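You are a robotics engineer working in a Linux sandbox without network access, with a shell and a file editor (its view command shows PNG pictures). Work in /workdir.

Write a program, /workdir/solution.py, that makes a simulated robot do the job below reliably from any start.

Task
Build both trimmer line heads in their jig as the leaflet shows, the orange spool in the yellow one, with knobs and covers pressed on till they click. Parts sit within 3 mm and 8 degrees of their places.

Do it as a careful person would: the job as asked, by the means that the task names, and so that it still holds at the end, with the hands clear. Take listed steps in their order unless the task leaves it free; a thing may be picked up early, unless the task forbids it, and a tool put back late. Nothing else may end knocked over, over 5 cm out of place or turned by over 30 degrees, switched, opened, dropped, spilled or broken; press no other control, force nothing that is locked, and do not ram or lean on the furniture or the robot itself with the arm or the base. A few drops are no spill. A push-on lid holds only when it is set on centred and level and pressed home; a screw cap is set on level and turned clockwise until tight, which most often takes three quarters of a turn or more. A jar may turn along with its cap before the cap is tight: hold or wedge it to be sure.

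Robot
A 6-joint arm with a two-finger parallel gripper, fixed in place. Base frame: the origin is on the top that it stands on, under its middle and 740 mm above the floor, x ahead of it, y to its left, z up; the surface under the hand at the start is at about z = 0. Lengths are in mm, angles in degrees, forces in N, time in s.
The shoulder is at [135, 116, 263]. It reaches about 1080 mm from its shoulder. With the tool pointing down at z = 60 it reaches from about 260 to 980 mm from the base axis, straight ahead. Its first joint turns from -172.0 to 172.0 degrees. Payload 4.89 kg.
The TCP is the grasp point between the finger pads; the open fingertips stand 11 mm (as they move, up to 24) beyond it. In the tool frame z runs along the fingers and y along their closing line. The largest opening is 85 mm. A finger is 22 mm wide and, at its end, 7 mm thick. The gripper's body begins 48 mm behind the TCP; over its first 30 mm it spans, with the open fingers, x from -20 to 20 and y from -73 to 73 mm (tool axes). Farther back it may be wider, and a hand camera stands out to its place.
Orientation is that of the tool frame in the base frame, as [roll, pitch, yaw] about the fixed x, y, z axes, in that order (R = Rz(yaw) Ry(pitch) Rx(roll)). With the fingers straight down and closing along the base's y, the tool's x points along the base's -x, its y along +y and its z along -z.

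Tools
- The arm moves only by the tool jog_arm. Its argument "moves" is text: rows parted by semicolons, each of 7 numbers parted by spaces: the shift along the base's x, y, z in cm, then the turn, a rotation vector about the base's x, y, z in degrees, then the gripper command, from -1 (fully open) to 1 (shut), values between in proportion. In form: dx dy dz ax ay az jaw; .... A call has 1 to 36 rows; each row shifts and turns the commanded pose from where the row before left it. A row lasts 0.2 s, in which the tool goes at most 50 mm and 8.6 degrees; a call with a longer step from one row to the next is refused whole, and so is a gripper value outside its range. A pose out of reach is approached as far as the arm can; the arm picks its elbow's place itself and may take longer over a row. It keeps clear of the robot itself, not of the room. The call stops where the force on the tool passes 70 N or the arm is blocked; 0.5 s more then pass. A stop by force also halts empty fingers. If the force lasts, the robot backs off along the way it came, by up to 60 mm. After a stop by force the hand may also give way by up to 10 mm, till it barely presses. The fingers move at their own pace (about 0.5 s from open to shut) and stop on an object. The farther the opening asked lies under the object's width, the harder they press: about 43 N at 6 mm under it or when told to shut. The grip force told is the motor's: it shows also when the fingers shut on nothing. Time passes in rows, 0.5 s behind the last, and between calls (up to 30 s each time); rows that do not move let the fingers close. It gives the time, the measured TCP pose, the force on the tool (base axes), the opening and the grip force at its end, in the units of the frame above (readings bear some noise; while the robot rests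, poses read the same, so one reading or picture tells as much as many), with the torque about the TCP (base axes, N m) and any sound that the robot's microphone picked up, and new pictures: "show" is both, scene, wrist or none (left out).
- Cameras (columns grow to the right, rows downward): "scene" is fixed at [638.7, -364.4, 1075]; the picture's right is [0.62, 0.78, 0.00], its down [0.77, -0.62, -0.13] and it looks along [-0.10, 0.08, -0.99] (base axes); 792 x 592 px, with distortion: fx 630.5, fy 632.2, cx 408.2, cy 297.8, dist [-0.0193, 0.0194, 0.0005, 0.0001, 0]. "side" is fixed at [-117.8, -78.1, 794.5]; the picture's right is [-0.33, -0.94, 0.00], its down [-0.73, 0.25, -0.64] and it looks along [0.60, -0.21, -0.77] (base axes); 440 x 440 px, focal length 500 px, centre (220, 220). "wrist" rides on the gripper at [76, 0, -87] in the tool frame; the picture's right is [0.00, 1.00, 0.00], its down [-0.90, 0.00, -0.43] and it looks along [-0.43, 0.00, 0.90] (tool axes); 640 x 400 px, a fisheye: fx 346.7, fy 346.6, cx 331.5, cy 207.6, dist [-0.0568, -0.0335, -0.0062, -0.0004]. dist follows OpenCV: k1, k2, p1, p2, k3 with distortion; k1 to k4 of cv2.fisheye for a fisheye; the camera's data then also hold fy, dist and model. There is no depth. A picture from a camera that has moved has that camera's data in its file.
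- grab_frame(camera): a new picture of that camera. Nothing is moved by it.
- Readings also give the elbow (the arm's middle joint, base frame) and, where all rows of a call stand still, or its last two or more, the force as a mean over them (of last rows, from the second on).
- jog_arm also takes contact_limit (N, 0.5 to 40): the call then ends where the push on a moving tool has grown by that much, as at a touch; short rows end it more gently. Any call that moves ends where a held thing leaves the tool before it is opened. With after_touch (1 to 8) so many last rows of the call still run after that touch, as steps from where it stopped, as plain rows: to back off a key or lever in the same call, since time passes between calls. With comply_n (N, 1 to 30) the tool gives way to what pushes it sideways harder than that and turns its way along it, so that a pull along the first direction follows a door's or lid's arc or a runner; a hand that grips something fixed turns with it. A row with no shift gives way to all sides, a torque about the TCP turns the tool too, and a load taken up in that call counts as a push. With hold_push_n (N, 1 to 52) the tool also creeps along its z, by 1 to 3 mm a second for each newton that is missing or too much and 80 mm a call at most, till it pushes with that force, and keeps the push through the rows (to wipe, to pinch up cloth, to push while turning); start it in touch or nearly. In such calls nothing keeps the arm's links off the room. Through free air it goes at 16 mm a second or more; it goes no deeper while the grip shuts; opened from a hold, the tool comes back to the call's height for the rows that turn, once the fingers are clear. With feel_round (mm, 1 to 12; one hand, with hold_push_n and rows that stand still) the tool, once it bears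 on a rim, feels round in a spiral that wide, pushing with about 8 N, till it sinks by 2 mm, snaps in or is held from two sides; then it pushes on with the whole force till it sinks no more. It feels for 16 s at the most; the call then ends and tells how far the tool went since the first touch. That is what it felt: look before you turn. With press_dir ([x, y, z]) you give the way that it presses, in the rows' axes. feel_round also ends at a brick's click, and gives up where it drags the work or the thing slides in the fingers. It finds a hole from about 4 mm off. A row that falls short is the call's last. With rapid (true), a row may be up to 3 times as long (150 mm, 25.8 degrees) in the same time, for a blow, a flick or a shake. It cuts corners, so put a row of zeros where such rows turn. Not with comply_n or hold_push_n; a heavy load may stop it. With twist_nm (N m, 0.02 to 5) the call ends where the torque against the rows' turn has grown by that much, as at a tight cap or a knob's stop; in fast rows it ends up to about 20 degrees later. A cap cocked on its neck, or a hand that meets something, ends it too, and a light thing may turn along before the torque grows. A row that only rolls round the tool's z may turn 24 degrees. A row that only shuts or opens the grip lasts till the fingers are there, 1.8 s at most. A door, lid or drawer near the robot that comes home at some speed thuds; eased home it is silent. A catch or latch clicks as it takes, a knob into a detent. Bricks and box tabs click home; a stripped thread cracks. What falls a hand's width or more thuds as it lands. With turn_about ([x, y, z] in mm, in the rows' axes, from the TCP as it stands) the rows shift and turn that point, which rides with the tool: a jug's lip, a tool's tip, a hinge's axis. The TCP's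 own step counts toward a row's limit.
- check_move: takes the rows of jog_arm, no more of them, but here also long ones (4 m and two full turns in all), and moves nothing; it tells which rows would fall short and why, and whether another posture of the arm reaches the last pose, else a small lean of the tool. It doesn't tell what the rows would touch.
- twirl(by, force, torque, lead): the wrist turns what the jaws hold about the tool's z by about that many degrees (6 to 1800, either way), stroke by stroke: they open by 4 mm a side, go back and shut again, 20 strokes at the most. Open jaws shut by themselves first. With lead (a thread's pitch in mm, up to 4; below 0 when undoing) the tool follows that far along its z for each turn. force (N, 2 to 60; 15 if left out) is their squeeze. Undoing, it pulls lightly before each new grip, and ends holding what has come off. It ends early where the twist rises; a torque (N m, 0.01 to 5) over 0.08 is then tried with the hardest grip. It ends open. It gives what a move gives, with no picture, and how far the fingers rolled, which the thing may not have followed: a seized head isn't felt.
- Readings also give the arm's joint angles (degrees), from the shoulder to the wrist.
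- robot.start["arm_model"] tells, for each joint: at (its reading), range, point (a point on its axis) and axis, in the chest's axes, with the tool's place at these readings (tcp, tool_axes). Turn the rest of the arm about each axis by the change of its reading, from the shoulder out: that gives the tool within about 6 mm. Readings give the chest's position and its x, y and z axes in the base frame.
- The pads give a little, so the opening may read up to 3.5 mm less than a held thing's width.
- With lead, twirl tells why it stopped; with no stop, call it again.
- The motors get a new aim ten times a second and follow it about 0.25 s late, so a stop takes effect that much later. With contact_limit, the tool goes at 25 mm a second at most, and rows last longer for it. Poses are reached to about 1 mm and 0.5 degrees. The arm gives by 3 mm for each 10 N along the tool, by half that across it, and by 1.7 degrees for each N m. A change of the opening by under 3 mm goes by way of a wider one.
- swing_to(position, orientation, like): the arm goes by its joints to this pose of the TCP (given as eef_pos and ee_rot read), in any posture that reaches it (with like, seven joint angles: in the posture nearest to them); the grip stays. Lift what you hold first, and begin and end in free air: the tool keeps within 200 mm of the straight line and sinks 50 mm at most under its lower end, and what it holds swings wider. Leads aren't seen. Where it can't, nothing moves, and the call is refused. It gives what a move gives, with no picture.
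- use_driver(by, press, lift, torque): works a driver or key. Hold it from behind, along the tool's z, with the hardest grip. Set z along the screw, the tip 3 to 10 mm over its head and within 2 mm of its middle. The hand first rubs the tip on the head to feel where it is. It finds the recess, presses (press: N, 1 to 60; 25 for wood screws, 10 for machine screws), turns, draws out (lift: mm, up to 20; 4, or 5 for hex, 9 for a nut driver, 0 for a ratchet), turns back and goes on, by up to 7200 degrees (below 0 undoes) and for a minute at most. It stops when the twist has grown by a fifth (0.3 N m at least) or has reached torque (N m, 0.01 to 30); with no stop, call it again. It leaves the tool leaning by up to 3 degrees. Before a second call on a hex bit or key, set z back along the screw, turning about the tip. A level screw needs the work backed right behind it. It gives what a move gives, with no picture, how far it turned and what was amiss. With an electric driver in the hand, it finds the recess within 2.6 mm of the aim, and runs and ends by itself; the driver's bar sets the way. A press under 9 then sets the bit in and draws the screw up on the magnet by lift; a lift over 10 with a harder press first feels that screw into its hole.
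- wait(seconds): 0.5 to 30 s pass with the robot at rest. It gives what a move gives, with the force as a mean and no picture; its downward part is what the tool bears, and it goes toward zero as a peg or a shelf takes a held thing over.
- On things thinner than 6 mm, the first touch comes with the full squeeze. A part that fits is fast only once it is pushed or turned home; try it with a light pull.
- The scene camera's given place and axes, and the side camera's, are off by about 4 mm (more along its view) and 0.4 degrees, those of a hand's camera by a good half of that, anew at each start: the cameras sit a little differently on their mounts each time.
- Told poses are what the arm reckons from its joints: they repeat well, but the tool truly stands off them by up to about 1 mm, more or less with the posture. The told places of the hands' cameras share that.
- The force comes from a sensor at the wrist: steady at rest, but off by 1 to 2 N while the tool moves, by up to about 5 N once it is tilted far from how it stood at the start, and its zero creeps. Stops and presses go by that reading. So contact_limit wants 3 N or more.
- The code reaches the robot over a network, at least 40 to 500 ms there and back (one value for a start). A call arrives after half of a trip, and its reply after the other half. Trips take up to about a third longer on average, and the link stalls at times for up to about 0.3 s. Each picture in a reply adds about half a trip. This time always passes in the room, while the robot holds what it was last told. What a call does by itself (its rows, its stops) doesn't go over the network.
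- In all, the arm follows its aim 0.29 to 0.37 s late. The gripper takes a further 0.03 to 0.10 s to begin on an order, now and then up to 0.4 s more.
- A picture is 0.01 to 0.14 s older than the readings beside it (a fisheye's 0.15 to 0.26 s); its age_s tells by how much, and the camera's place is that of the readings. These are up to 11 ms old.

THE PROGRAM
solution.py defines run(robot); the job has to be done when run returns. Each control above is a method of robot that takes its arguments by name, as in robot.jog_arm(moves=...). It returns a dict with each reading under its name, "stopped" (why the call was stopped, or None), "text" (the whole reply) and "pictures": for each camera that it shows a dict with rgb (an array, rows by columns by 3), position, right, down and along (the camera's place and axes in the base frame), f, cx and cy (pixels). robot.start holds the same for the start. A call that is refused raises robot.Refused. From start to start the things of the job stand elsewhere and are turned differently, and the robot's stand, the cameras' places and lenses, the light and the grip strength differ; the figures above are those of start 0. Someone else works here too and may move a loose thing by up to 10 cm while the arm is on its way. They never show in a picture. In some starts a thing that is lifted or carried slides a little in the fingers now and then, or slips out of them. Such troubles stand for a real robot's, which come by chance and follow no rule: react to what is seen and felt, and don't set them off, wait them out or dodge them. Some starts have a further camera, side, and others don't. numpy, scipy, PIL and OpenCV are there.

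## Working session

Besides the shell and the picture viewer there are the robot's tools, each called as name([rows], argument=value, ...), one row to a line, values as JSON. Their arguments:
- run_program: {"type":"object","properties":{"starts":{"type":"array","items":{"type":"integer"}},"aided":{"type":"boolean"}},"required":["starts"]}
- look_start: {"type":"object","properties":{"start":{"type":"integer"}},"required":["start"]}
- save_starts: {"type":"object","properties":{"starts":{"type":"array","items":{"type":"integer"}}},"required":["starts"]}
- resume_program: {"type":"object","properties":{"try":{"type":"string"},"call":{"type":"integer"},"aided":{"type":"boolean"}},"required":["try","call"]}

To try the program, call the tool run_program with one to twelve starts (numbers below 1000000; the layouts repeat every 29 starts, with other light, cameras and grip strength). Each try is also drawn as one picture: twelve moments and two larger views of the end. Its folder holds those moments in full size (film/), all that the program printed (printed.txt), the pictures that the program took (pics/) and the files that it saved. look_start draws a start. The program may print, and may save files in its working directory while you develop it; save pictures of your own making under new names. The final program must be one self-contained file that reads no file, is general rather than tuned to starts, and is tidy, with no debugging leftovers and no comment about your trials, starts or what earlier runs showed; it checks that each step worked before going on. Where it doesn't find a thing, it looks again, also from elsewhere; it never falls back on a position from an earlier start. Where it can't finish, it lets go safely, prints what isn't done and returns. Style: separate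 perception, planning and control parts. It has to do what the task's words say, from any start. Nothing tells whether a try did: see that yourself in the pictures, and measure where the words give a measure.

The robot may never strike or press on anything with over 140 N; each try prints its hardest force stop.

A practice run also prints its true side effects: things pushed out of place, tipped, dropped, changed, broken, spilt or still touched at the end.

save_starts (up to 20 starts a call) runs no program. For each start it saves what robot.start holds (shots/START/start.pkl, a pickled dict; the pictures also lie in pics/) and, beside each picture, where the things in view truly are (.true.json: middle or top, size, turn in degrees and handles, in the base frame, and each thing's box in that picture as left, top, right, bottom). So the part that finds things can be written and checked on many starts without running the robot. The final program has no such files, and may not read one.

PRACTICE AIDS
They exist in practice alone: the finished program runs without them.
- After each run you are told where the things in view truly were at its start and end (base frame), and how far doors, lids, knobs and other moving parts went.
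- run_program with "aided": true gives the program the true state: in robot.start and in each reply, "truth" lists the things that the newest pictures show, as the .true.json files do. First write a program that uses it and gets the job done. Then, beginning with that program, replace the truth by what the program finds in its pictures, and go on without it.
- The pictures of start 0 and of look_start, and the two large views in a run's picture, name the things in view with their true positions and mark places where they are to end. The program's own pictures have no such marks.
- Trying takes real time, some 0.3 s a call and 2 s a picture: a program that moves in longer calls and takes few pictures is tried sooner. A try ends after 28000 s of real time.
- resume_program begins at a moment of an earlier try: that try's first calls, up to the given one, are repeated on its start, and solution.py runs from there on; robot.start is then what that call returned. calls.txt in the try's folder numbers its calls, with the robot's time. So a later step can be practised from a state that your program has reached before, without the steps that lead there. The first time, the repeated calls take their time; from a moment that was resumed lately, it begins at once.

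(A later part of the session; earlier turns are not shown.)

View /workdir/v/m0.png

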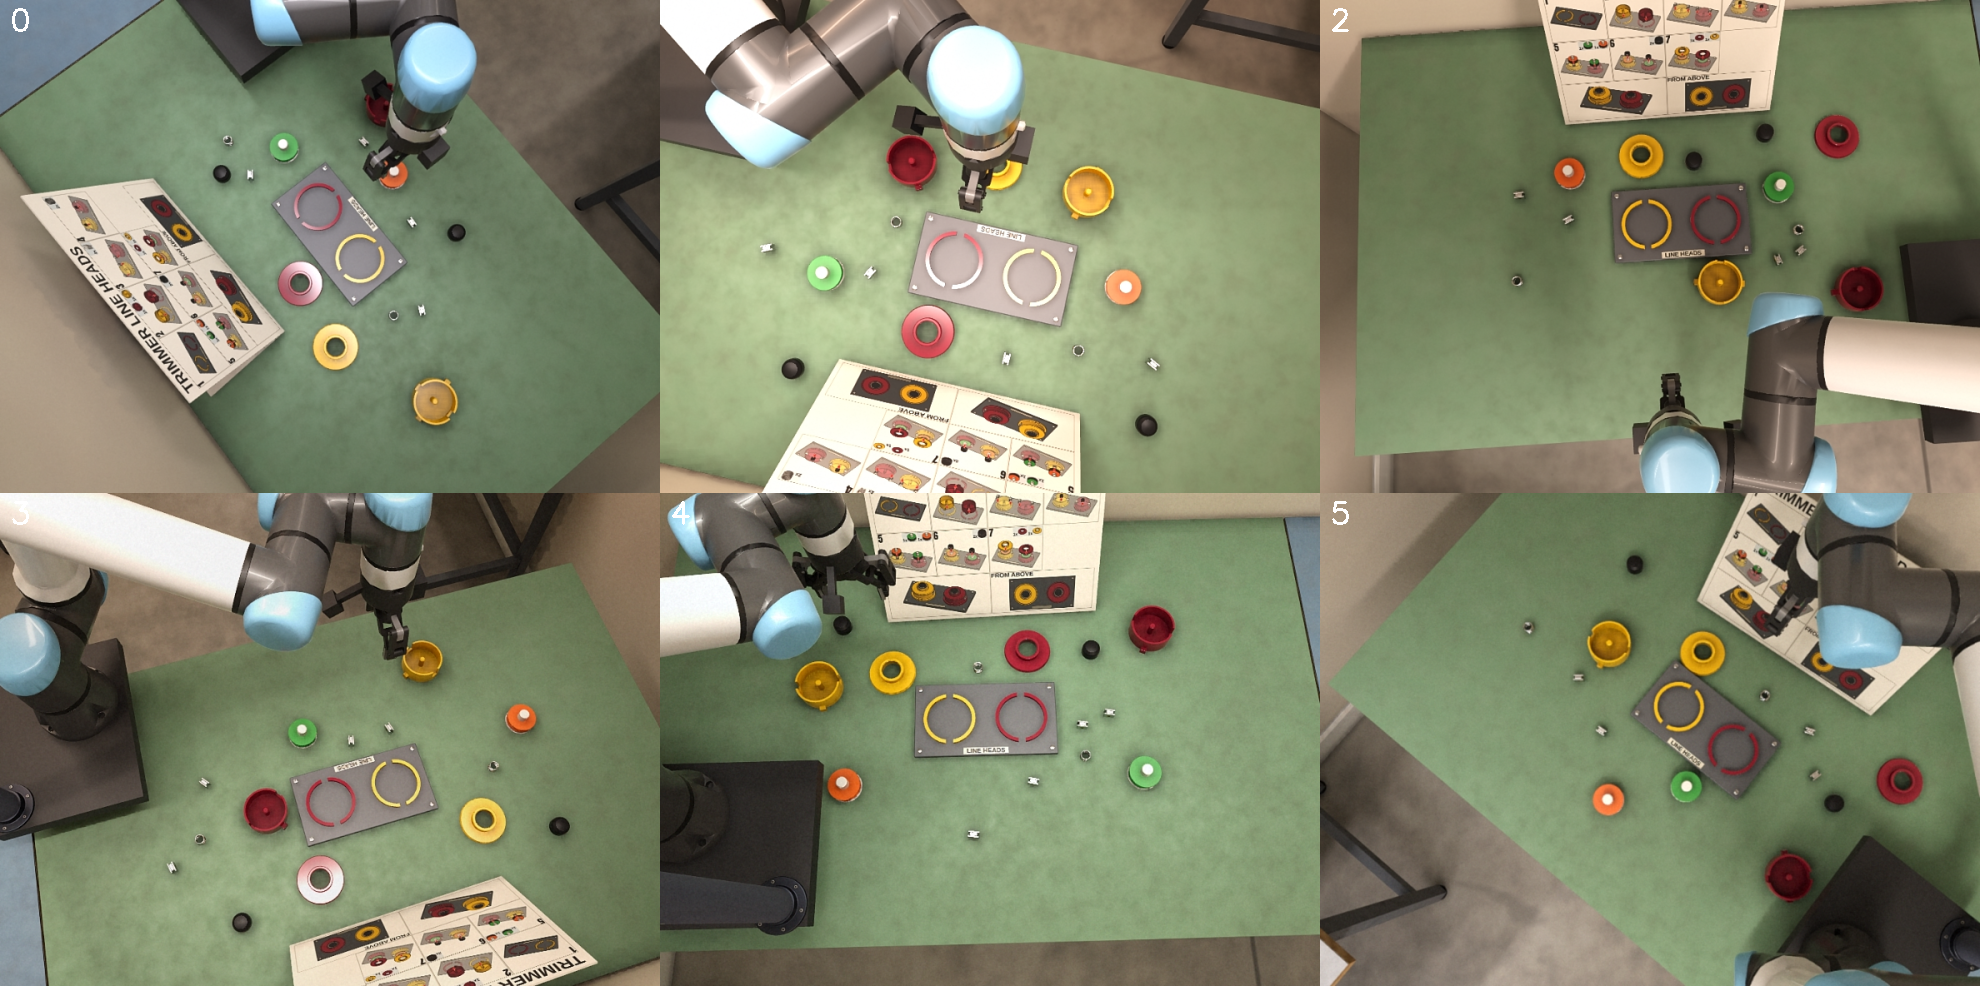

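View /workdir/v/m6.png

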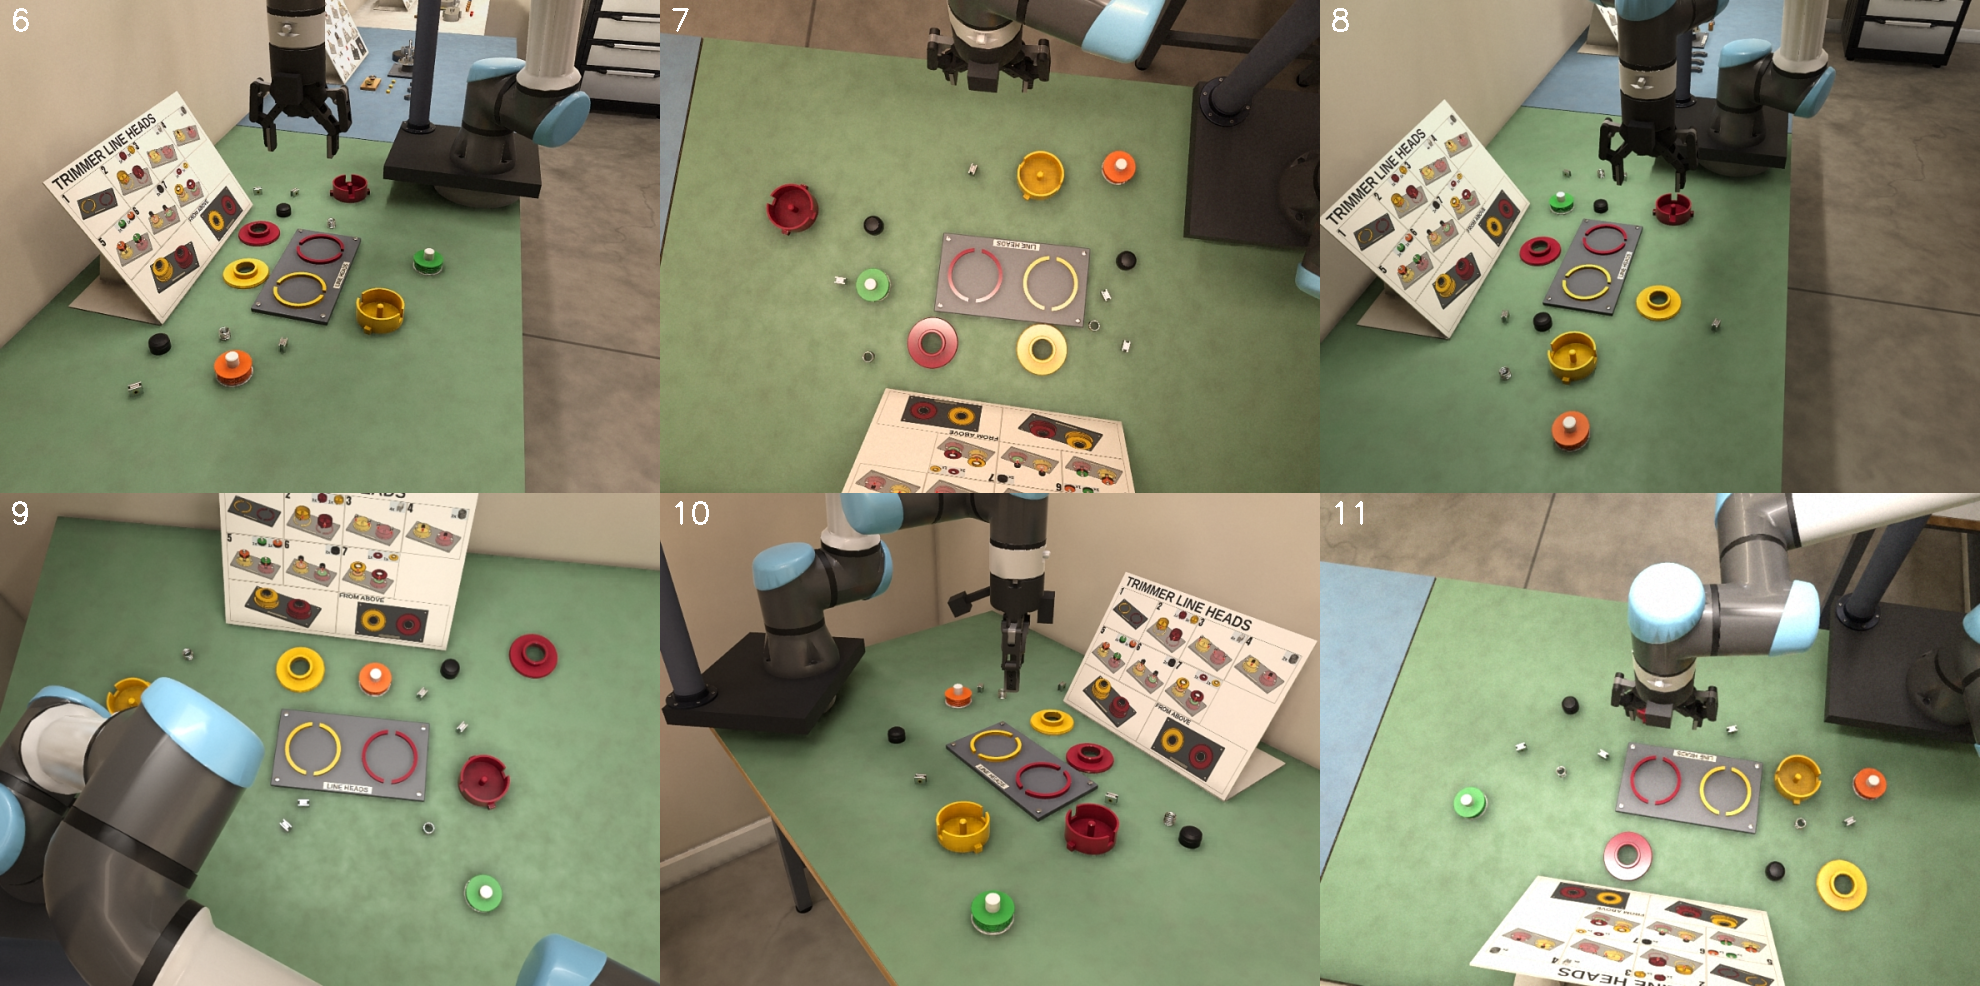

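View /workdir/v/m12.png

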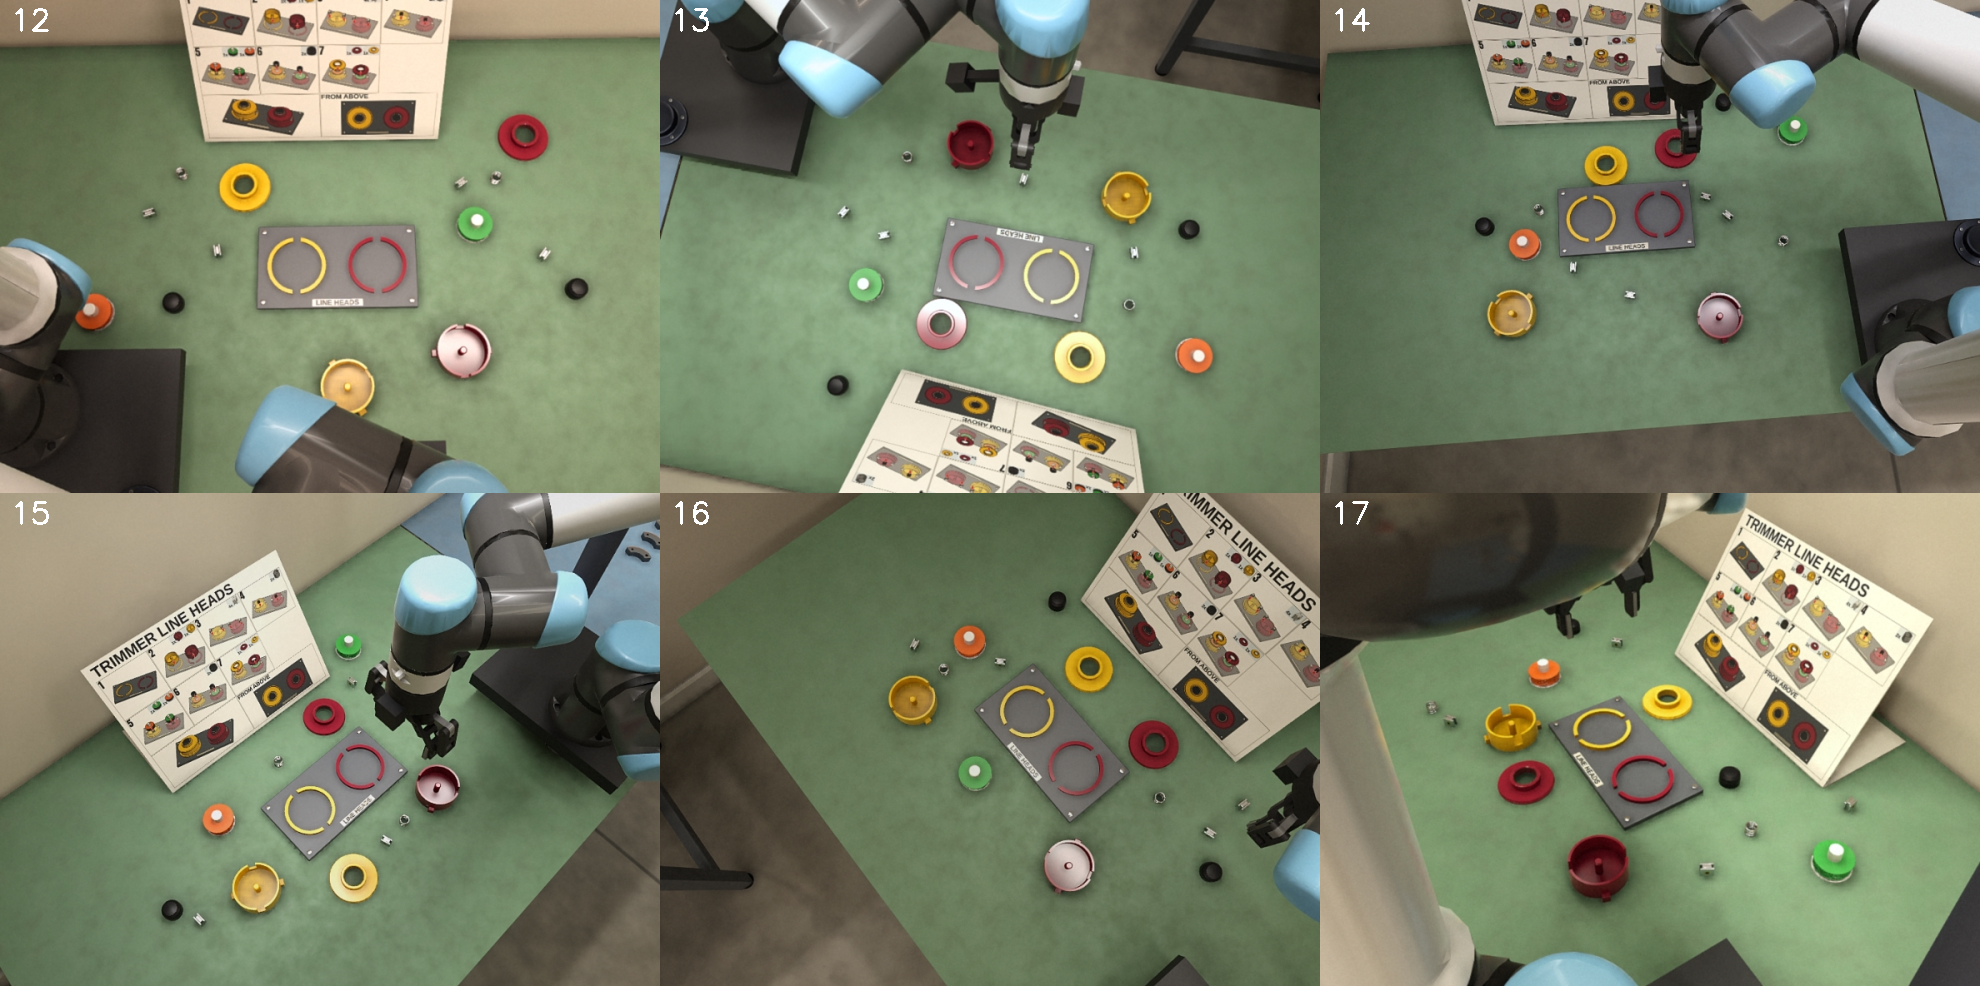

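```bash
cd /workdir; python3 -c "
import json,numpy as np
for i in range(40):
    th={}
    for c in ['scene','wrist','side']:
        for t in json.load(open(f'shots/{i}/pics/000_{c}.true.json'))['things']:
            th[(t['name'],tuple(t['centre']))]=t
    P=np.array([t['centre'] for t in th.values()])
    r=np.hypot(P[:,0],P[:,1]); a=np.degrees(np.arctan2(P[:,1],P[:,0]))
    D=np.hypot(*(P[:,None,:2]-P[None,:,:2]).transpose(2,0,1))+np.eye(len(P))*1e4
    k=np.unravel_index(D.argmin(),D.shape); L=list(th.values())
    print(i,len(th),'r',int(r.min()),int(r.max()),'ang',int(a.min()),int(a.max()),'mind',int(D.min()),L[k[0]]['name'],L[k[1]]['name'],set(t['tilt'] for t in th.values()),set(t['foot_top_z'][0] for t in th.values()), set(tuple(t['size']) for t in th.values()) if i in (0,5,17) else '')
"
```

```text
0 14 r 351 928 ang -56 0 mind 56 line eyelet coil spring {0} {0.0} {(11.0, 20.0, 16.0), (19.0, 18.0, 16.0), (59.0, 59.0, 40.0), (84.0, 98.0, 34.0), (35.0, 35.0, 24.0), (91.0, 91.0, 19.0)}
1 14 r 385 996 ang -65 -11 mind 76 line eyelet green line spool {0} {0.0} 
2 14 r 262 946 ang -64 -13 mind 41 line eyelet coil spring {0} {0.0} 
3 14 r 313 1017 ang -65 -4 mind 72 line eyelet coil spring {0} {0.0} 
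4 15 r 271 935 ang -86 -25 mind 57 line eyelet line eyelet {0} {0.0} 
5 15 r 215 917 ang -69 2 mind 65 line eyelet bump knob {0} {0.0} {(420.0, 193.0, 265.0), (11.0, 20.0, 16.0), (19.0, 18.0, 16.0), (59.0, 59.0, 40.0), (84.0, 98.0, 34.0), (35.0, 35.0, 24.0), (91.0, 91.0, 19.0)}
6 15 r 325 930 ang -70 -12 mind 85 coil spring orange line spool {0} {0.0} 
7 14 r 327 928 ang -85 -39 mind 58 line eyelet coil spring {0} {0.0} 
8 14 r 321 903 ang -65 2 mind 64 line eyelet coil spring {0} {0.0} 
9 14 r 275 935 ang -83 -7 mind 48 line eyelet line eyelet {0} {0.0} 
10 15 r 303 885 ang -45 13 mind 49 coil spring bump knob {0} {0.0} 
11 15 r 264 950 ang -76 -18 mind 86 line eyelet orange line spool {0} {0.0} 
12 14 r 229 953 ang -78 -11 mind 63 line eyelet coil spring {0} {0.0} 
13 14 r 340 970 ang -62 -10 mind 86 line eyelet line eyelet {0} {0.0} 
14 15 r 330 885 ang -68 -8 mind 58 line eyelet line eyelet {0} {0.0} 
15 14 r 371 917 ang -63 -9 mind 53 line eyelet bump knob {0} {0.0} 
16 15 r 402 897 ang -63 -11 mind 65 line eyelet bump knob {0} {0.0} 
17 15 r 403 1005 ang -65 -4 mind 56 line eyelet coil spring {0} {0.0} {(420.0, 193.0, 265.0), (11.0, 20.0, 16.0), (19.0, 18.0, 16.0), (59.0, 59.0, 40.0), (84.0, 98.0, 34.0), (35.0, 35.0, 24.0), (91.0, 91.0, 19.0)}
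18 15 r 322 997 ang -115 -46 mind 63 line eyelet coil spring {0} {0.0} 
19 15 r 338 963 ang -56 -10 mind 67 line eyelet bump knob {0} {0.0} 
20 14 r 280 987 ang -56 -11 mind 52 line eyelet coil spring {0} {0.0} 
21 15 r 340 978 ang -57 -7 mind 63 line eyelet line eyelet {0} {0.0} 
22 15 r 361 1039 ang -68 -9 mind 44 line eyelet line eyelet {0} {0.0} 
23 14 r 319 988 ang -59 -6 mind 69 line eyelet green line spool {0} {0.0} 
24 15 r 327 1014 ang -67 -3 mind 82 coil spring bump knob {0} {0.0} 
25 15 r 242 811 ang -78 2 mind 53 line eyelet coil spring {0} {0.0} 
26 15 r 337 1016 ang -61 -8 mind 73 line eyelet line eyelet {0} {0.0} 
27 15 r 288 990 ang -63 -7 mind 67 line eyelet coil spring {0} {0.0} 
28 14 r 297 963 ang -56 -14 mind 56 line eyelet line eyelet {0} {0.0} 
29 15 r 351 928 ang -56 0 mind 56 line eyelet coil spring {0} {0.0} 
30 14 r 385 996 ang -65 -11 mind 76 line eyelet green line spool {0} {0.0} 
31 14 r 262 946 ang -64 -13 mind 41 line eyelet coil spring {0} {0.0} 
32 15 r 313 1017 ang -65 -4 mind 72 line eyelet coil spring {0} {0.0} 
33 14 r 271 935 ang -86 -25 mind 57 line eyelet line eyelet {0} {0.0} 
34 15 r 215 917 ang -69 2 mind 64 line eyelet bump knob {0} {0.0} 
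35 15 r 325 930 ang -70 -12 mind 85 coil spring orange line spool {0} {0.0} 
36 14 r 327 928 ang -85 -39 mind 58 line eyelet coil spring {0} {0.0} 
37 15 r 321 903 ang -65 2 mind 64 line eyelet coil spring {0} {0.0} 
38 14 r 275 935 ang -83 -7 mind 48 line eyelet line eyelet {0} {0.0} 
39 14 r 303 885 ang -45 13 mind 49 coil spring bump knob {0} {0.0} 
```

look_start(start=10)

```text
clock: 0.0
eef_pos: [524.7, -262.9, 246.4]
ee_rot: [-180.0, 0.0, 180.0]
force: [0.0, 0.0, 0.0]
ft_torque: [0.0, 0.0, 0.0]
opening: 85.3
grasp_force: 0.0
joint angles: [-44.1, 10.2, 0.0, 109.2, 119.4, 90.0, -44.0]
elbow: [118.9, -46.9, 681.1]
chest position: [0.1, -0.1, 263.1]
chest axes: [[1.0, 0.0002, 0.0], [-0.0002, 1.0, 0.0], [0.0, 0.0, 1.0]]
pictures: runs/003_start10/pics/000_scene.png, runs/003_start10/pics/000_wrist.png, runs/003_start10/pics/000_side.png
```

```bash
cd /workdir; python3 -c "
import json,numpy as np
for i in range(40):
    for c in ['scene','wrist','side']:
        T=json.load(open(f'shots/{i}/pics/000_{c}.true.json'))
        L=[t for t in T['things'] if t['size'][0]>200]
        if L: print(i,L[0]); break
"
```

```text
4 {'name': 'line head leaflet', 'centre': [566.0, -513.0, 133.0], 'size': [420.0, 193.0, 265.0], 'yaw': -88.0, 'tilt': 0, 'foot_top_z': [0.0, 265.0], 'box': [243, -8, 535, 155]}
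5 {'name': 'line head leaflet', 'centre': [476.0, -510.0, 133.0], 'size': [420.0, 193.0, 265.0], 'yaw': -176.0, 'tilt': 0, 'foot_top_z': [0.0, 265.0], 'box': [452, -8, 746, 267]}
6 {'name': 'line head leaflet', 'centre': [450.0, -604.0, 133.0], 'size': [420.0, 193.0, 265.0], 'yaw': -180.0, 'tilt': 0, 'foot_top_z': [0.0, 265.0], 'box': [50, 109, 304, 392]}
10 {'name': 'line head leaflet', 'centre': [821.0, -14.0, 133.0], 'size': [420.0, 193.0, 265.0], 'yaw': -47.0, 'tilt': 0, 'foot_top_z': [0.0, 265.0], 'box': [484, 95, 789, 371]}
11 {'name': 'line head leaflet', 'centre': [607.0, -490.0, 133.0], 'size': [420.0, 193.0, 265.0], 'yaw': -89.0, 'tilt': 0, 'foot_top_z': [0.0, 265.0], 'box': [179, 459, 561, 604]}
14 {'name': 'line head leaflet', 'centre': [603.0, -619.0, 133.0], 'size': [420.0, 193.0, 265.0], 'yaw': 178.0, 'tilt': 0, 'foot_top_z': [0.0, 265.0], 'box': [168, -8, 437, 151]}
16 {'name': 'line head leaflet', 'centre': [518.0, -627.0, 133.0], 'size': [420.0, 193.0, 265.0], 'yaw': -179.0, 'tilt': 0, 'foot_top_z': [0.0, 265.0], 'box': [504, -8, 819, 323]}
17 {'name': 'line head leaflet', 'centre': [535.0, -628.0, 133.0], 'size': [420.0, 193.0, 265.0], 'yaw': -179.0, 'tilt': 0, 'foot_top_z': [0.0, 265.0], 'box': [426, 18, 738, 355]}
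18 {'name': 'line head leaflet', 'centre': [-52.0, -745.0, 133.0], 'size': [420.0, 193.0, 265.0], 'yaw': 138.0, 'tilt': 0, 'foot_top_z': [0.0, 265.0], 'box': [187, -8, 489, 166]}
19 {'name': 'line head leaflet', 'centre': [608.0, -606.0, 133.0], 'size': [420.0, 193.0, 265.0], 'yaw': 180.0, 'tilt': 0, 'foot_top_z': [0.0, 265.0], 'box': [-3, -8, 357, 334]}
21 {'name': 'line head leaflet', 'centre': [518.0, -616.0, 133.0], 'size': [420.0, 193.0, 265.0], 'yaw': -177.0, 'tilt': 0, 'foot_top_z': [0.0, 265.0], 'box': [269, -8, 541, 185]}
22 {'name': 'line head leaflet', 'centre': [550.0, -604.0, 133.0], 'size': [420.0, 193.0, 265.0], 'yaw': -180.0, 'tilt': 0, 'foot_top_z': [0.0, 265.0], 'box': [161, -8, 467, 235]}
24 {'name': 'line head leaflet', 'centre': [531.0, -618.0, 133.0], 'size': [420.0, 193.0, 265.0], 'yaw': 179.0, 'tilt': 0, 'foot_top_z': [0.0, 265.0], 'box': [375, -8, 674, 240]}
25 {'name': 'line head leaflet', 'centre': [626.0, -422.0, 133.0], 'size': [420.0, 193.0, 265.0], 'yaw': -89.0, 'tilt': 0, 'foot_top_z': [0.0, 265.0], 'box': [475, 126, 710, 398]}
26 {'name': 'line head leaflet', 'centre': [512.0, -620.0, 133.0], 'size': [420.0, 193.0, 265.0], 'yaw': -178.0, 'tilt': 0, 'foot_top_z': [0.0, 265.0], 'box': [75, 37, 349, 333]}
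27 {'name': 'line head leaflet', 'centre': [495.0, -619.0, 133.0], 'size': [420.0, 193.0, 265.0], 'yaw': 179.0, 'tilt': 0, 'foot_top_z': [0.0, 265.0], 'box': [450, -4, 731, 235]}
29 {'name': 'line head leaflet', 'centre': [383.0, -565.0, 133.0], 'size': [420.0, 193.0, 265.0], 'yaw': -177.0, 'tilt': 0, 'foot_top_z': [0.0, 265.0], 'box': [555, 309, 775, 604]}
32 {'name': 'line head leaflet', 'centre': [547.0, -628.0, 133.0], 'size': [420.0, 193.0, 265.0], 'yaw': -179.0, 'tilt': 0, 'foot_top_z': [0.0, 265.0], 'box': [246, -8, 518, 155]}
34 {'name': 'line head leaflet', 'centre': [476.0, -509.0, 133.0], 'size': [420.0, 193.0, 265.0], 'yaw': -176.0, 'tilt': 0, 'foot_top_z': [0.0, 265.0], 'box': [387, -8, 684, 193]}
35 {'name': 'line head leaflet', 'centre': [450.0, -604.0, 133.0], 'size': [420.0, 193.0, 265.0], 'yaw': -180.0, 'tilt': 0, 'foot_top_z': [0.0, 265.0], 'box': [161, 139, 412, 358]}
37 {'name': 'line head leaflet', 'centre': [543.0, -561.0, 133.0], 'size': [420.0, 193.0, 265.0], 'yaw': -179.0, 'tilt': 0, 'foot_top_z': [0.0, 265.0], 'box': [41, 48, 315, 356]}
```

View /workdir/runs/003_start10/pics/000_scene.png

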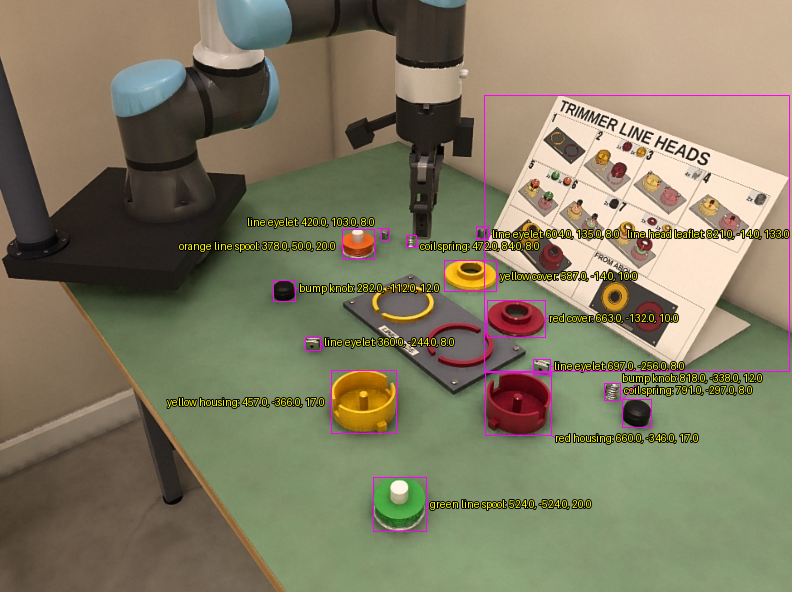

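```bash
cd /workdir; cat > solution.py <<'EOF'
import numpy as np, json, pickle
from scipy.spatial.transform import Rotation as Rot

class Arm:
    def __init__(s, robot):
        s.r=robot; s.last=robot.start; s.jaw=-1
    def pose(s):
        return np.array(s.last['eef_pos']), Rot.from_euler('xyz', s.last['ee_rot'], degrees=True)
    def goto(s, p, R, show='none', **kw):
        p0,R0=s.pose()
        d=np.array(p)-p0; rv=(R*R0.inv()).as_rotvec(degrees=True)
        n=int(max(1,np.ceil(np.linalg.norm(d)/40),np.ceil(np.linalg.norm(rv)/8)))
        row=' '.join('%.4f'%v for v in [*(d/n/10),*(rv/n),s.jaw])
        z='0 0 0 0 0 0 %f'%s.jaw
        s.last=s.r.jog_arm(moves=';'.join([row]*n+[z]*2), show=show, **kw)
        print(s.last['text'])
        return s.last

def down(yaw, tilt=0):
    # yaw: direction of tool x in base
    return Rot.from_euler('z',yaw,degrees=True)*Rot.from_euler('x',180,degrees=True)*Rot.from_euler('y',tilt,degrees=True)

def run(robot):
    a=Arm(robot)
    print(json.dumps(robot.start.get('truth'))[:3000])
    # leaflet at (383,-565), facing +y
    a.goto([400,-250,330],down(135))
    a.goto([385,-330,300],down(93,-25),show='both')
    a.goto([385,-430,230],down(93,-25),show='wrist')
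    for x in (250,340,430,520):
        a.goto([x,-485,215],down(93,-25),show='wrist')
    for x in (480,385,290):
        a.goto([x,-440,160],down(93,-25),show='wrist')
    for x in (290,480):
        a.goto([x,-400,110],down(93,-20),show='wrist')
    a.goto([400,-250,250],down(93,0),show='wrist')
EOF
```

```text
(no output)
```

```bash
cd /workdir; python3 - <<'EOF'
s=open('solution.py').read()
i=s.index("    for x in (250,340")
s=s[:i]+'''    for x in (235,335,435,535):
        a.goto([x,-535,175],down(93,-25),show='wrist')
    for x in (535,435,335,235):
        a.goto([x,-490,110],down(93,-25),show='wrist')
    for x in (290,480):
        a.goto([x,-450,70],down(93,-20),show='wrist')
    a.goto([400,-250,250],down(93,0),show='wrist')
'''
open('solution.py','w').write(s)
EOF
```

```text
(no output)
```

run_program(starts=[29], aided=true)

```text
start 29: the program ran to its end; ended at 31 s after 14 calls; force stops 0; side effects: none; picture: runs/004_start29/film.png
truly, at the start (base frame, mm): line eyelet middle [576.0, -121.0, 8.0], turned 86.0 degrees; line eyelet middle [725.0, -219.0, 8.0], turned -117.0 degrees; yellow housing middle [875.0, -312.0, 17.0], turned -168.0 degrees; coil spring middle [699.0, -269.0, 8.0], turned 117.0 degrees; orange line spool middle [474.0, -87.0, 20.0], turned -105.0 degrees; line eyelet middle [383.0, -90.0, 8.0], turned 94.0 degrees; line eyelet middle [291.0, -318.0, 8.0], turned 54.0 degrees; red housing middle [351.0, -4.0, 17.0], turned -68.0 degrees; coil spring middle [203.0, -310.0, 8.0], turned -123.0 degrees; green line spool middle [289.0, -228.0, 20.0], turned 178.0 degrees; bump knob middle [650.0, -62.0, 12.0], turned -64.0 degrees; yellow cover middle [675.0, -398.0, 10.0], turned -80.0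 degrees; bump knob middle [252.0, -363.0, 12.0], turned -90.0 degrees; red cover middle [532.0, -375.0, 10.0], turned -50.0 degrees; line head leaflet middle [383.0, -565.0, 133.0], turned -177.0 degrees
truly, at the end (base frame, mm): line eyelet middle [576.0, -121.0, 8.0], turned 86.0 degrees; line eyelet middle [725.0, -219.0, 8.0], turned -117.0 degrees; yellow housing middle [875.0, -312.0, 17.0], turned -168.0 degrees; coil spring middle [699.0, -269.0, 8.0], turned 117.0 degrees; orange line spool middle [474.0, -87.0, 20.0], turned -105.0 degrees; line eyelet middle [383.0, -90.0, 8.0], turned 94.0 degrees; line eyelet middle [291.0, -318.0, 8.0], turned 54.0 degrees; red housing middle [351.0, -4.0, 17.0], turned -68.0 degrees; coil spring middle [203.0, -310.0, 8.0], turned -123.0 degrees; green line spool middle [289.0, -228.0, 20.0], turned 178.0 degrees; bump knob middle [650.0, -62.0, 12.0], turned -64.0 degrees; yellow cover middle [675.0, -398.0, 10.0], turned -80.0 degrees; bump knob middle [252.0, -363.0, 12.0], turned -90.0 degrees; red cover middle [532.0, -375.0, 10.0], turned -50.0 degrees; line head leaflet middle [383.0, -565.0, 133.0], turned -177.0 degrees
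0.35, 0.06, 0.27]
ft_torque: [0.06, 0.11, -0.04]
opening: 85.1
grasp_force: 0.1
joint angles: [-60.9, 31.5, 0.0, 117.0, 171.1, 100.7, 23.9]
elbow: [173.8, -190.0, 625.9]
joints allow a turn about the tool's z of: [150.0, -200.0]
chest position: [0.2, -0.1, 263.2]
chest axes: [[1.0, 0.0, 0.0], [0.0, 1.0, 0.0], [0.0, 0.0, 1.0]]
clock: 21.9
eef_pos: [334.8, -490.3, 111.0]
ee_rot: [180.0, 24.9, 93.1]
force: [0.8, 0.1, 0.6]
mean force: [0.32, 0.01, 0.49]
ft_torque: [0.07, 0.1, -0.04]
opening: 85.1
grasp_force: 0.1
joint angles: [-71.7, 26.8, 0.0, 127.4, 178.3, 96.4, 13.8]
elbow: [126.9, -180.0, 641.9]
joints allow a turn about the tool's z of: [160.0, -190.0]
chest position: [0.2, -0.1, 263.2]
chest axes: [[1.0, 0.0, 0.0], [0.0, 1.0, 0.0], [0.0, 0.0, 1.0]]
clock: 23.9
eef_pos: [235.2, -489.8, 109.3]
ee_rot: [180.0, 24.9, 93.1]
force: [0.8, 0.1, 0.3]
mean force: [0.25, 0.04, 0.46]
ft_torque: [0.04, 0.12, -0.04]
opening: 85.1
grasp_force: 0.0
joint angles: [-84.8, 23.5, 0.0, 135.3, 183.7, 90.9, 1.9]
elbow: [82.1, -168.0, 653.1]
joints allow a turn about the tool's z of: [170.0, -170.0]
chest position: [0.2, -0.1, 263.2]
chest axes: [[1.0, 0.0, 0.0], [0.0, 1.0, 0.0], [0.0, 0.0, 1.0]]
clock: 25.8
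eef_pos: [289.6, -450.4, 70.1]
ee_rot: [180.0, 20.4, 92.7]
force: [0.5, -0.7, 0.2]
mean force: [0.86, -0.08, -0.01]
ft_torque: [0.11, 0.07, -0.01]
opening: 85.1
grasp_force: 0.0
joint angles: [-76.5, 28.2, 0.0, 134.9, 183.2, 93.8, 10.1]
elbow: [114.0, -194.1, 638.0]
joints allow a turn about the tool's z of: [160.0, -180.0]
chest position: [0.2, -0.1, 263.2]
chest axes: [[1.0, 0.0, 0.0], [0.0, 1.0, 0.0], [0.0, 0.0, 1.0]]
clock: 28.2
eef_pos: [480.3, -449.3, 69.7]
ee_rot: [179.8, 19.8, 93.0]
force: [0.3, 0.2, 0.5]
mean force: [1.35, 0.0, -0.12]
ft_torque: [0.02, 0.04, -0.02]
opening: 85.1
grasp_force: 0.1
joint angles: [-55.5, 35.7, 0.0, 114.5, 167.4, 100.0, 29.9]
elbow: [205.9, -200.0, 608.2]
joints allow a turn about the tool's z of: [140.0, -200.0]
chest position: [0.2, -0.1, 263.2]
chest axes: [[1.0, 0.0, 0.0], [0.0, 1.0, 0.0], [0.0, 0.0, 1.0]]
clock: 31.2
eef_pos: [400.6, -250.6, 250.0]
ee_rot: [-179.8, 0.0, 93.2]
force: [1.1, -0.2, 0.0]
mean force: [0.39, 0.52, 0.34]
ft_torque: [0.03, 0.17, -0.01]
opening: 85.1
grasp_force: 0.1
joint angles: [-54.7, -5.3, 0.0, 124.9, 119.6, 90.2, 32.1]
elbow: [43.0, 36.1, 686.1]
joints allow a turn about the tool's z of: [140.0, -200.0]
chest position: [0.2, -0.1, 263.2]
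chest axes: [[1.0, 0.0, 0.0], [0.0, 1.0, 0.0], [0.0, 0.0, 1.0]]
```

```bash
cd /workdir; ls runs/004_start29 runs/004_start29/pics; cat runs/004_start29/calls.txt | head -20; head -c 1500 runs/004_start29/printed.txt; python3 -c "
import cv2,numpy as np,glob
f=sorted(glob.glob('runs/004_start29/pics/*wrist.png'))
print(f)
ims=[cv2.imread(x) for x in f]
cv2.imwrite('v/a.png',np.vstack([np.hstack(ims[2:4]),np.hstack(ims[4:6]),np.hstack(ims[6:8])]))
"
```

```text
runs/004_start29:
calls.txt
film
film.png
pics
printed.txt
solution.py

runs/004_start29/pics:
000_scene.json
000_scene.png
000_side.json
000_side.png
000_wrist.json
000_wrist.png
002_scene.json
002_scene.png
002_wrist.json
002_wrist.png
003_wrist.json
003_wrist.png
004_wrist.json
004_wrist.png
005_wrist.json
005_wrist.png
007_wrist.json
007_wrist.png
008_wrist.json
008_wrist.png
009_wrist.json
009_wrist.png
011_wrist.json
011_wrist.png
012_wrist.json
012_wrist.png
013_wrist.json
013_wrist.png
015_wrist.json
015_wrist.png
016_wrist.json
016_wrist.png
017_wrist.json
017_wrist.png
1 2.4 s jog_arm
2 5.2 s jog_arm
3 7.5 s jog_arm
4 9.9 s jog_arm
5 11.9 s jog_arm
6 14.0 s jog_arm
7 16.0 s jog_arm
8 17.9 s jog_arm
9 19.9 s jog_arm
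10 21.9 s jog_arm
11 23.9 s jog_arm
12 25.8 s jog_arm
13 28.2 s jog_arm
14 31.2 s jog_arm
[{"name": "line eyelet", "centre": [576.0, -121.0, 8.0], "size": [11.0, 20.0, 16.0], "yaw": 86.0, "tilt": 0, "foot_top_z": [0.0, 17.0]}, {"name": "line eyelet", "centre": [725.0, -219.0, 8.0], "size": [11.0, 20.0, 16.0], "yaw": -117.0, "tilt": 0, "foot_top_z": [0.0, 17.0]}, {"name": "yellow housing", "centre": [875.0, -312.0, 17.0], "size": [84.0, 98.0, 34.0], "yaw": -168.0, "tilt": 0, "foot_top_z": [0.0, 34.0]}, {"name": "coil spring", "centre": [699.0, -269.0, 8.0], "size": [19.0, 18.0, 16.0], "yaw": 117.0, "tilt": 0, "foot_top_z": [0.0, 16.0]}, {"name": "orange line spool", "centre": [474.0, -87.0, 20.0], "size": [59.0, 59.0, 40.0], "yaw": -105.0, "tilt": 0, "foot_top_z": [0.0, 40.0]}, {"name": "line eyelet", "centre": [383.0, -90.0, 8.0], "size": [11.0, 20.0, 16.0], "yaw": 94.0, "tilt": 0, "foot_top_z": [0.0, 17.0]}, {"name": "line eyelet", "centre": [291.0, -318.0, 8.0], "size": [11.0, 20.0, 16.0], "yaw": 54.0, "tilt": 0, "foot_top_z": [0.0, 17.0]}, {"name": "red housing", "centre": [351.0, -4.0, 17.0], "size": [84.0, 98.0, 34.0], "yaw": -68.0, "tilt": 0, "foot_top_z": [0.0, 34.0]}, {"name": "coil spring", "centre": [203.0, -310.0, 8.0], "size": [19.0, 18.0, 16.0], "yaw": -123.0, "tilt": 0, "foot_top_z": [0.0, 16.0]}, {"name": "green line spool", "centre": [289.0, -228.0, 20.0], "size": [59.0, 59.0, 40.0], "yaw": 178.0, "tilt": 0, "foot_top_z": [0.0, 40.0]}, {"name": "bump knob", "centre": [650.0, -62.0, 12.0], "size": [35.0, 35.0, 24.0], "yaw": -64.0, "tilt": 0, "foot_t['runs/004_start29/pics/000_wrist.png', 'runs/004_start29/pics/002_wrist.png', 'runs/004_start29/pics/003_wrist.png', 'runs/004_start29/pics/004_wrist.png', 'runs/004_start29/pics/005_wrist.png', 'runs/004_start29/pics/007_wrist.png',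 'runs/004_start29/pics/008_wrist.png', 'runs/004_start29/pics/009_wrist.png', 'runs/004_start29/pics/011_wrist.png', 'runs/004_start29/pics/012_wrist.png', 'runs/004_start29/pics/013_wrist.png', 'runs/004_start29/pics/015_wrist.png', 'runs/004_start29/pics/016_wrist.png', 'runs/004_start29/pics/017_wrist.png']
```

View /workdir/v/a.png

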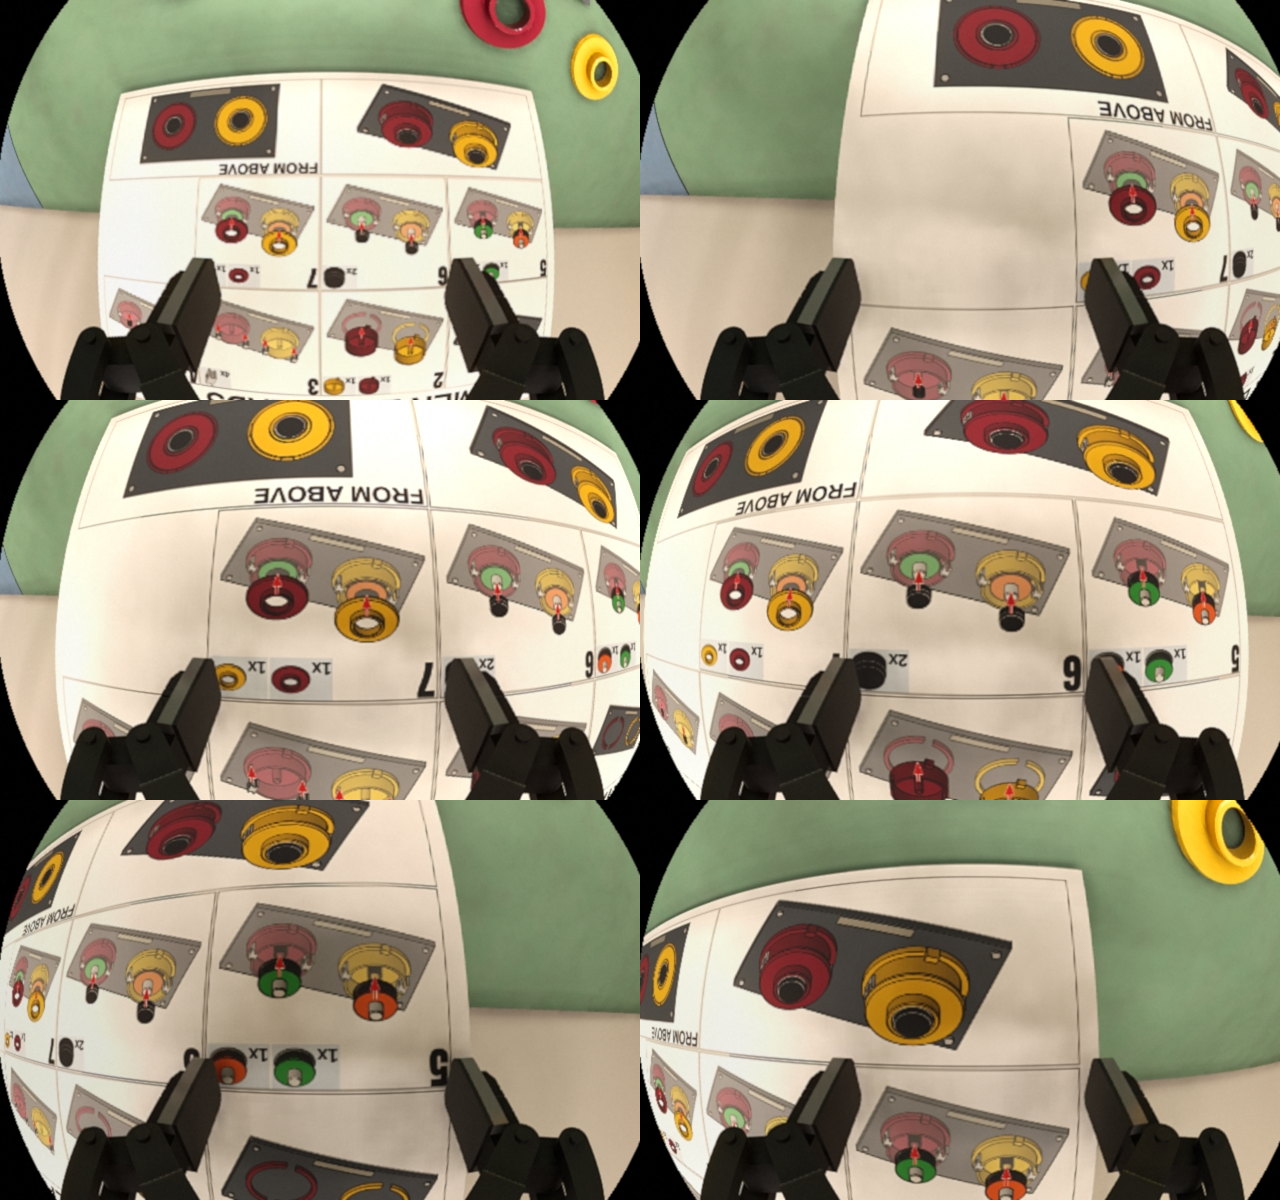

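```bash
cd /workdir; python3 - <<'EOF'
s=open('solution.py').read()
i=s.index("def run(robot)")
s=s[:i].replace("print(s.last['text'])","print(s.last['clock'],s.last['eef_pos'],s.last['ee_rot'],s.last['stopped'])")+'''def run(robot):
    a=Arm(robot)
    a.goto([400,-250,330],down(135))
    a.goto([385,-430,300],down(93,-25))
    for x in (235,335,435):
        a.goto([x,-600,235],down(93,-25),show='wrist')
    a.goto([400,-400,250],down(93,0))
    a.goto([500,-250,200],down(180,0),show='wrist')
    T={}
    for t in robot.start['truth']: T.setdefault(t['name'],t)
    for n,z in (('line eyelet',30),('bump knob',45),('orange line spool',60),('coil spring',32),('yellow housing',55),('yellow cover',40)):
        c=np.array(T[n]['centre']); 
        a.goto([c[0],c[1],100],down(180))
        a.goto([c[0],c[1],z],down(180),show='wrist')
        a.goto([c[0]+50,c[1],z],down(180),show='wrist')
        a.goto([c[0],c[1],z+10],down(120),show='wrist')
        a.goto([c[0],c[1],100],down(180))
    a.goto([580,-240,60],down(180),show='wrist')
    a.goto([460,-240,60],down(180),show='wrist')
'''
open('solution.py','w').write(s)
EOF
```

```text
(no output)
```

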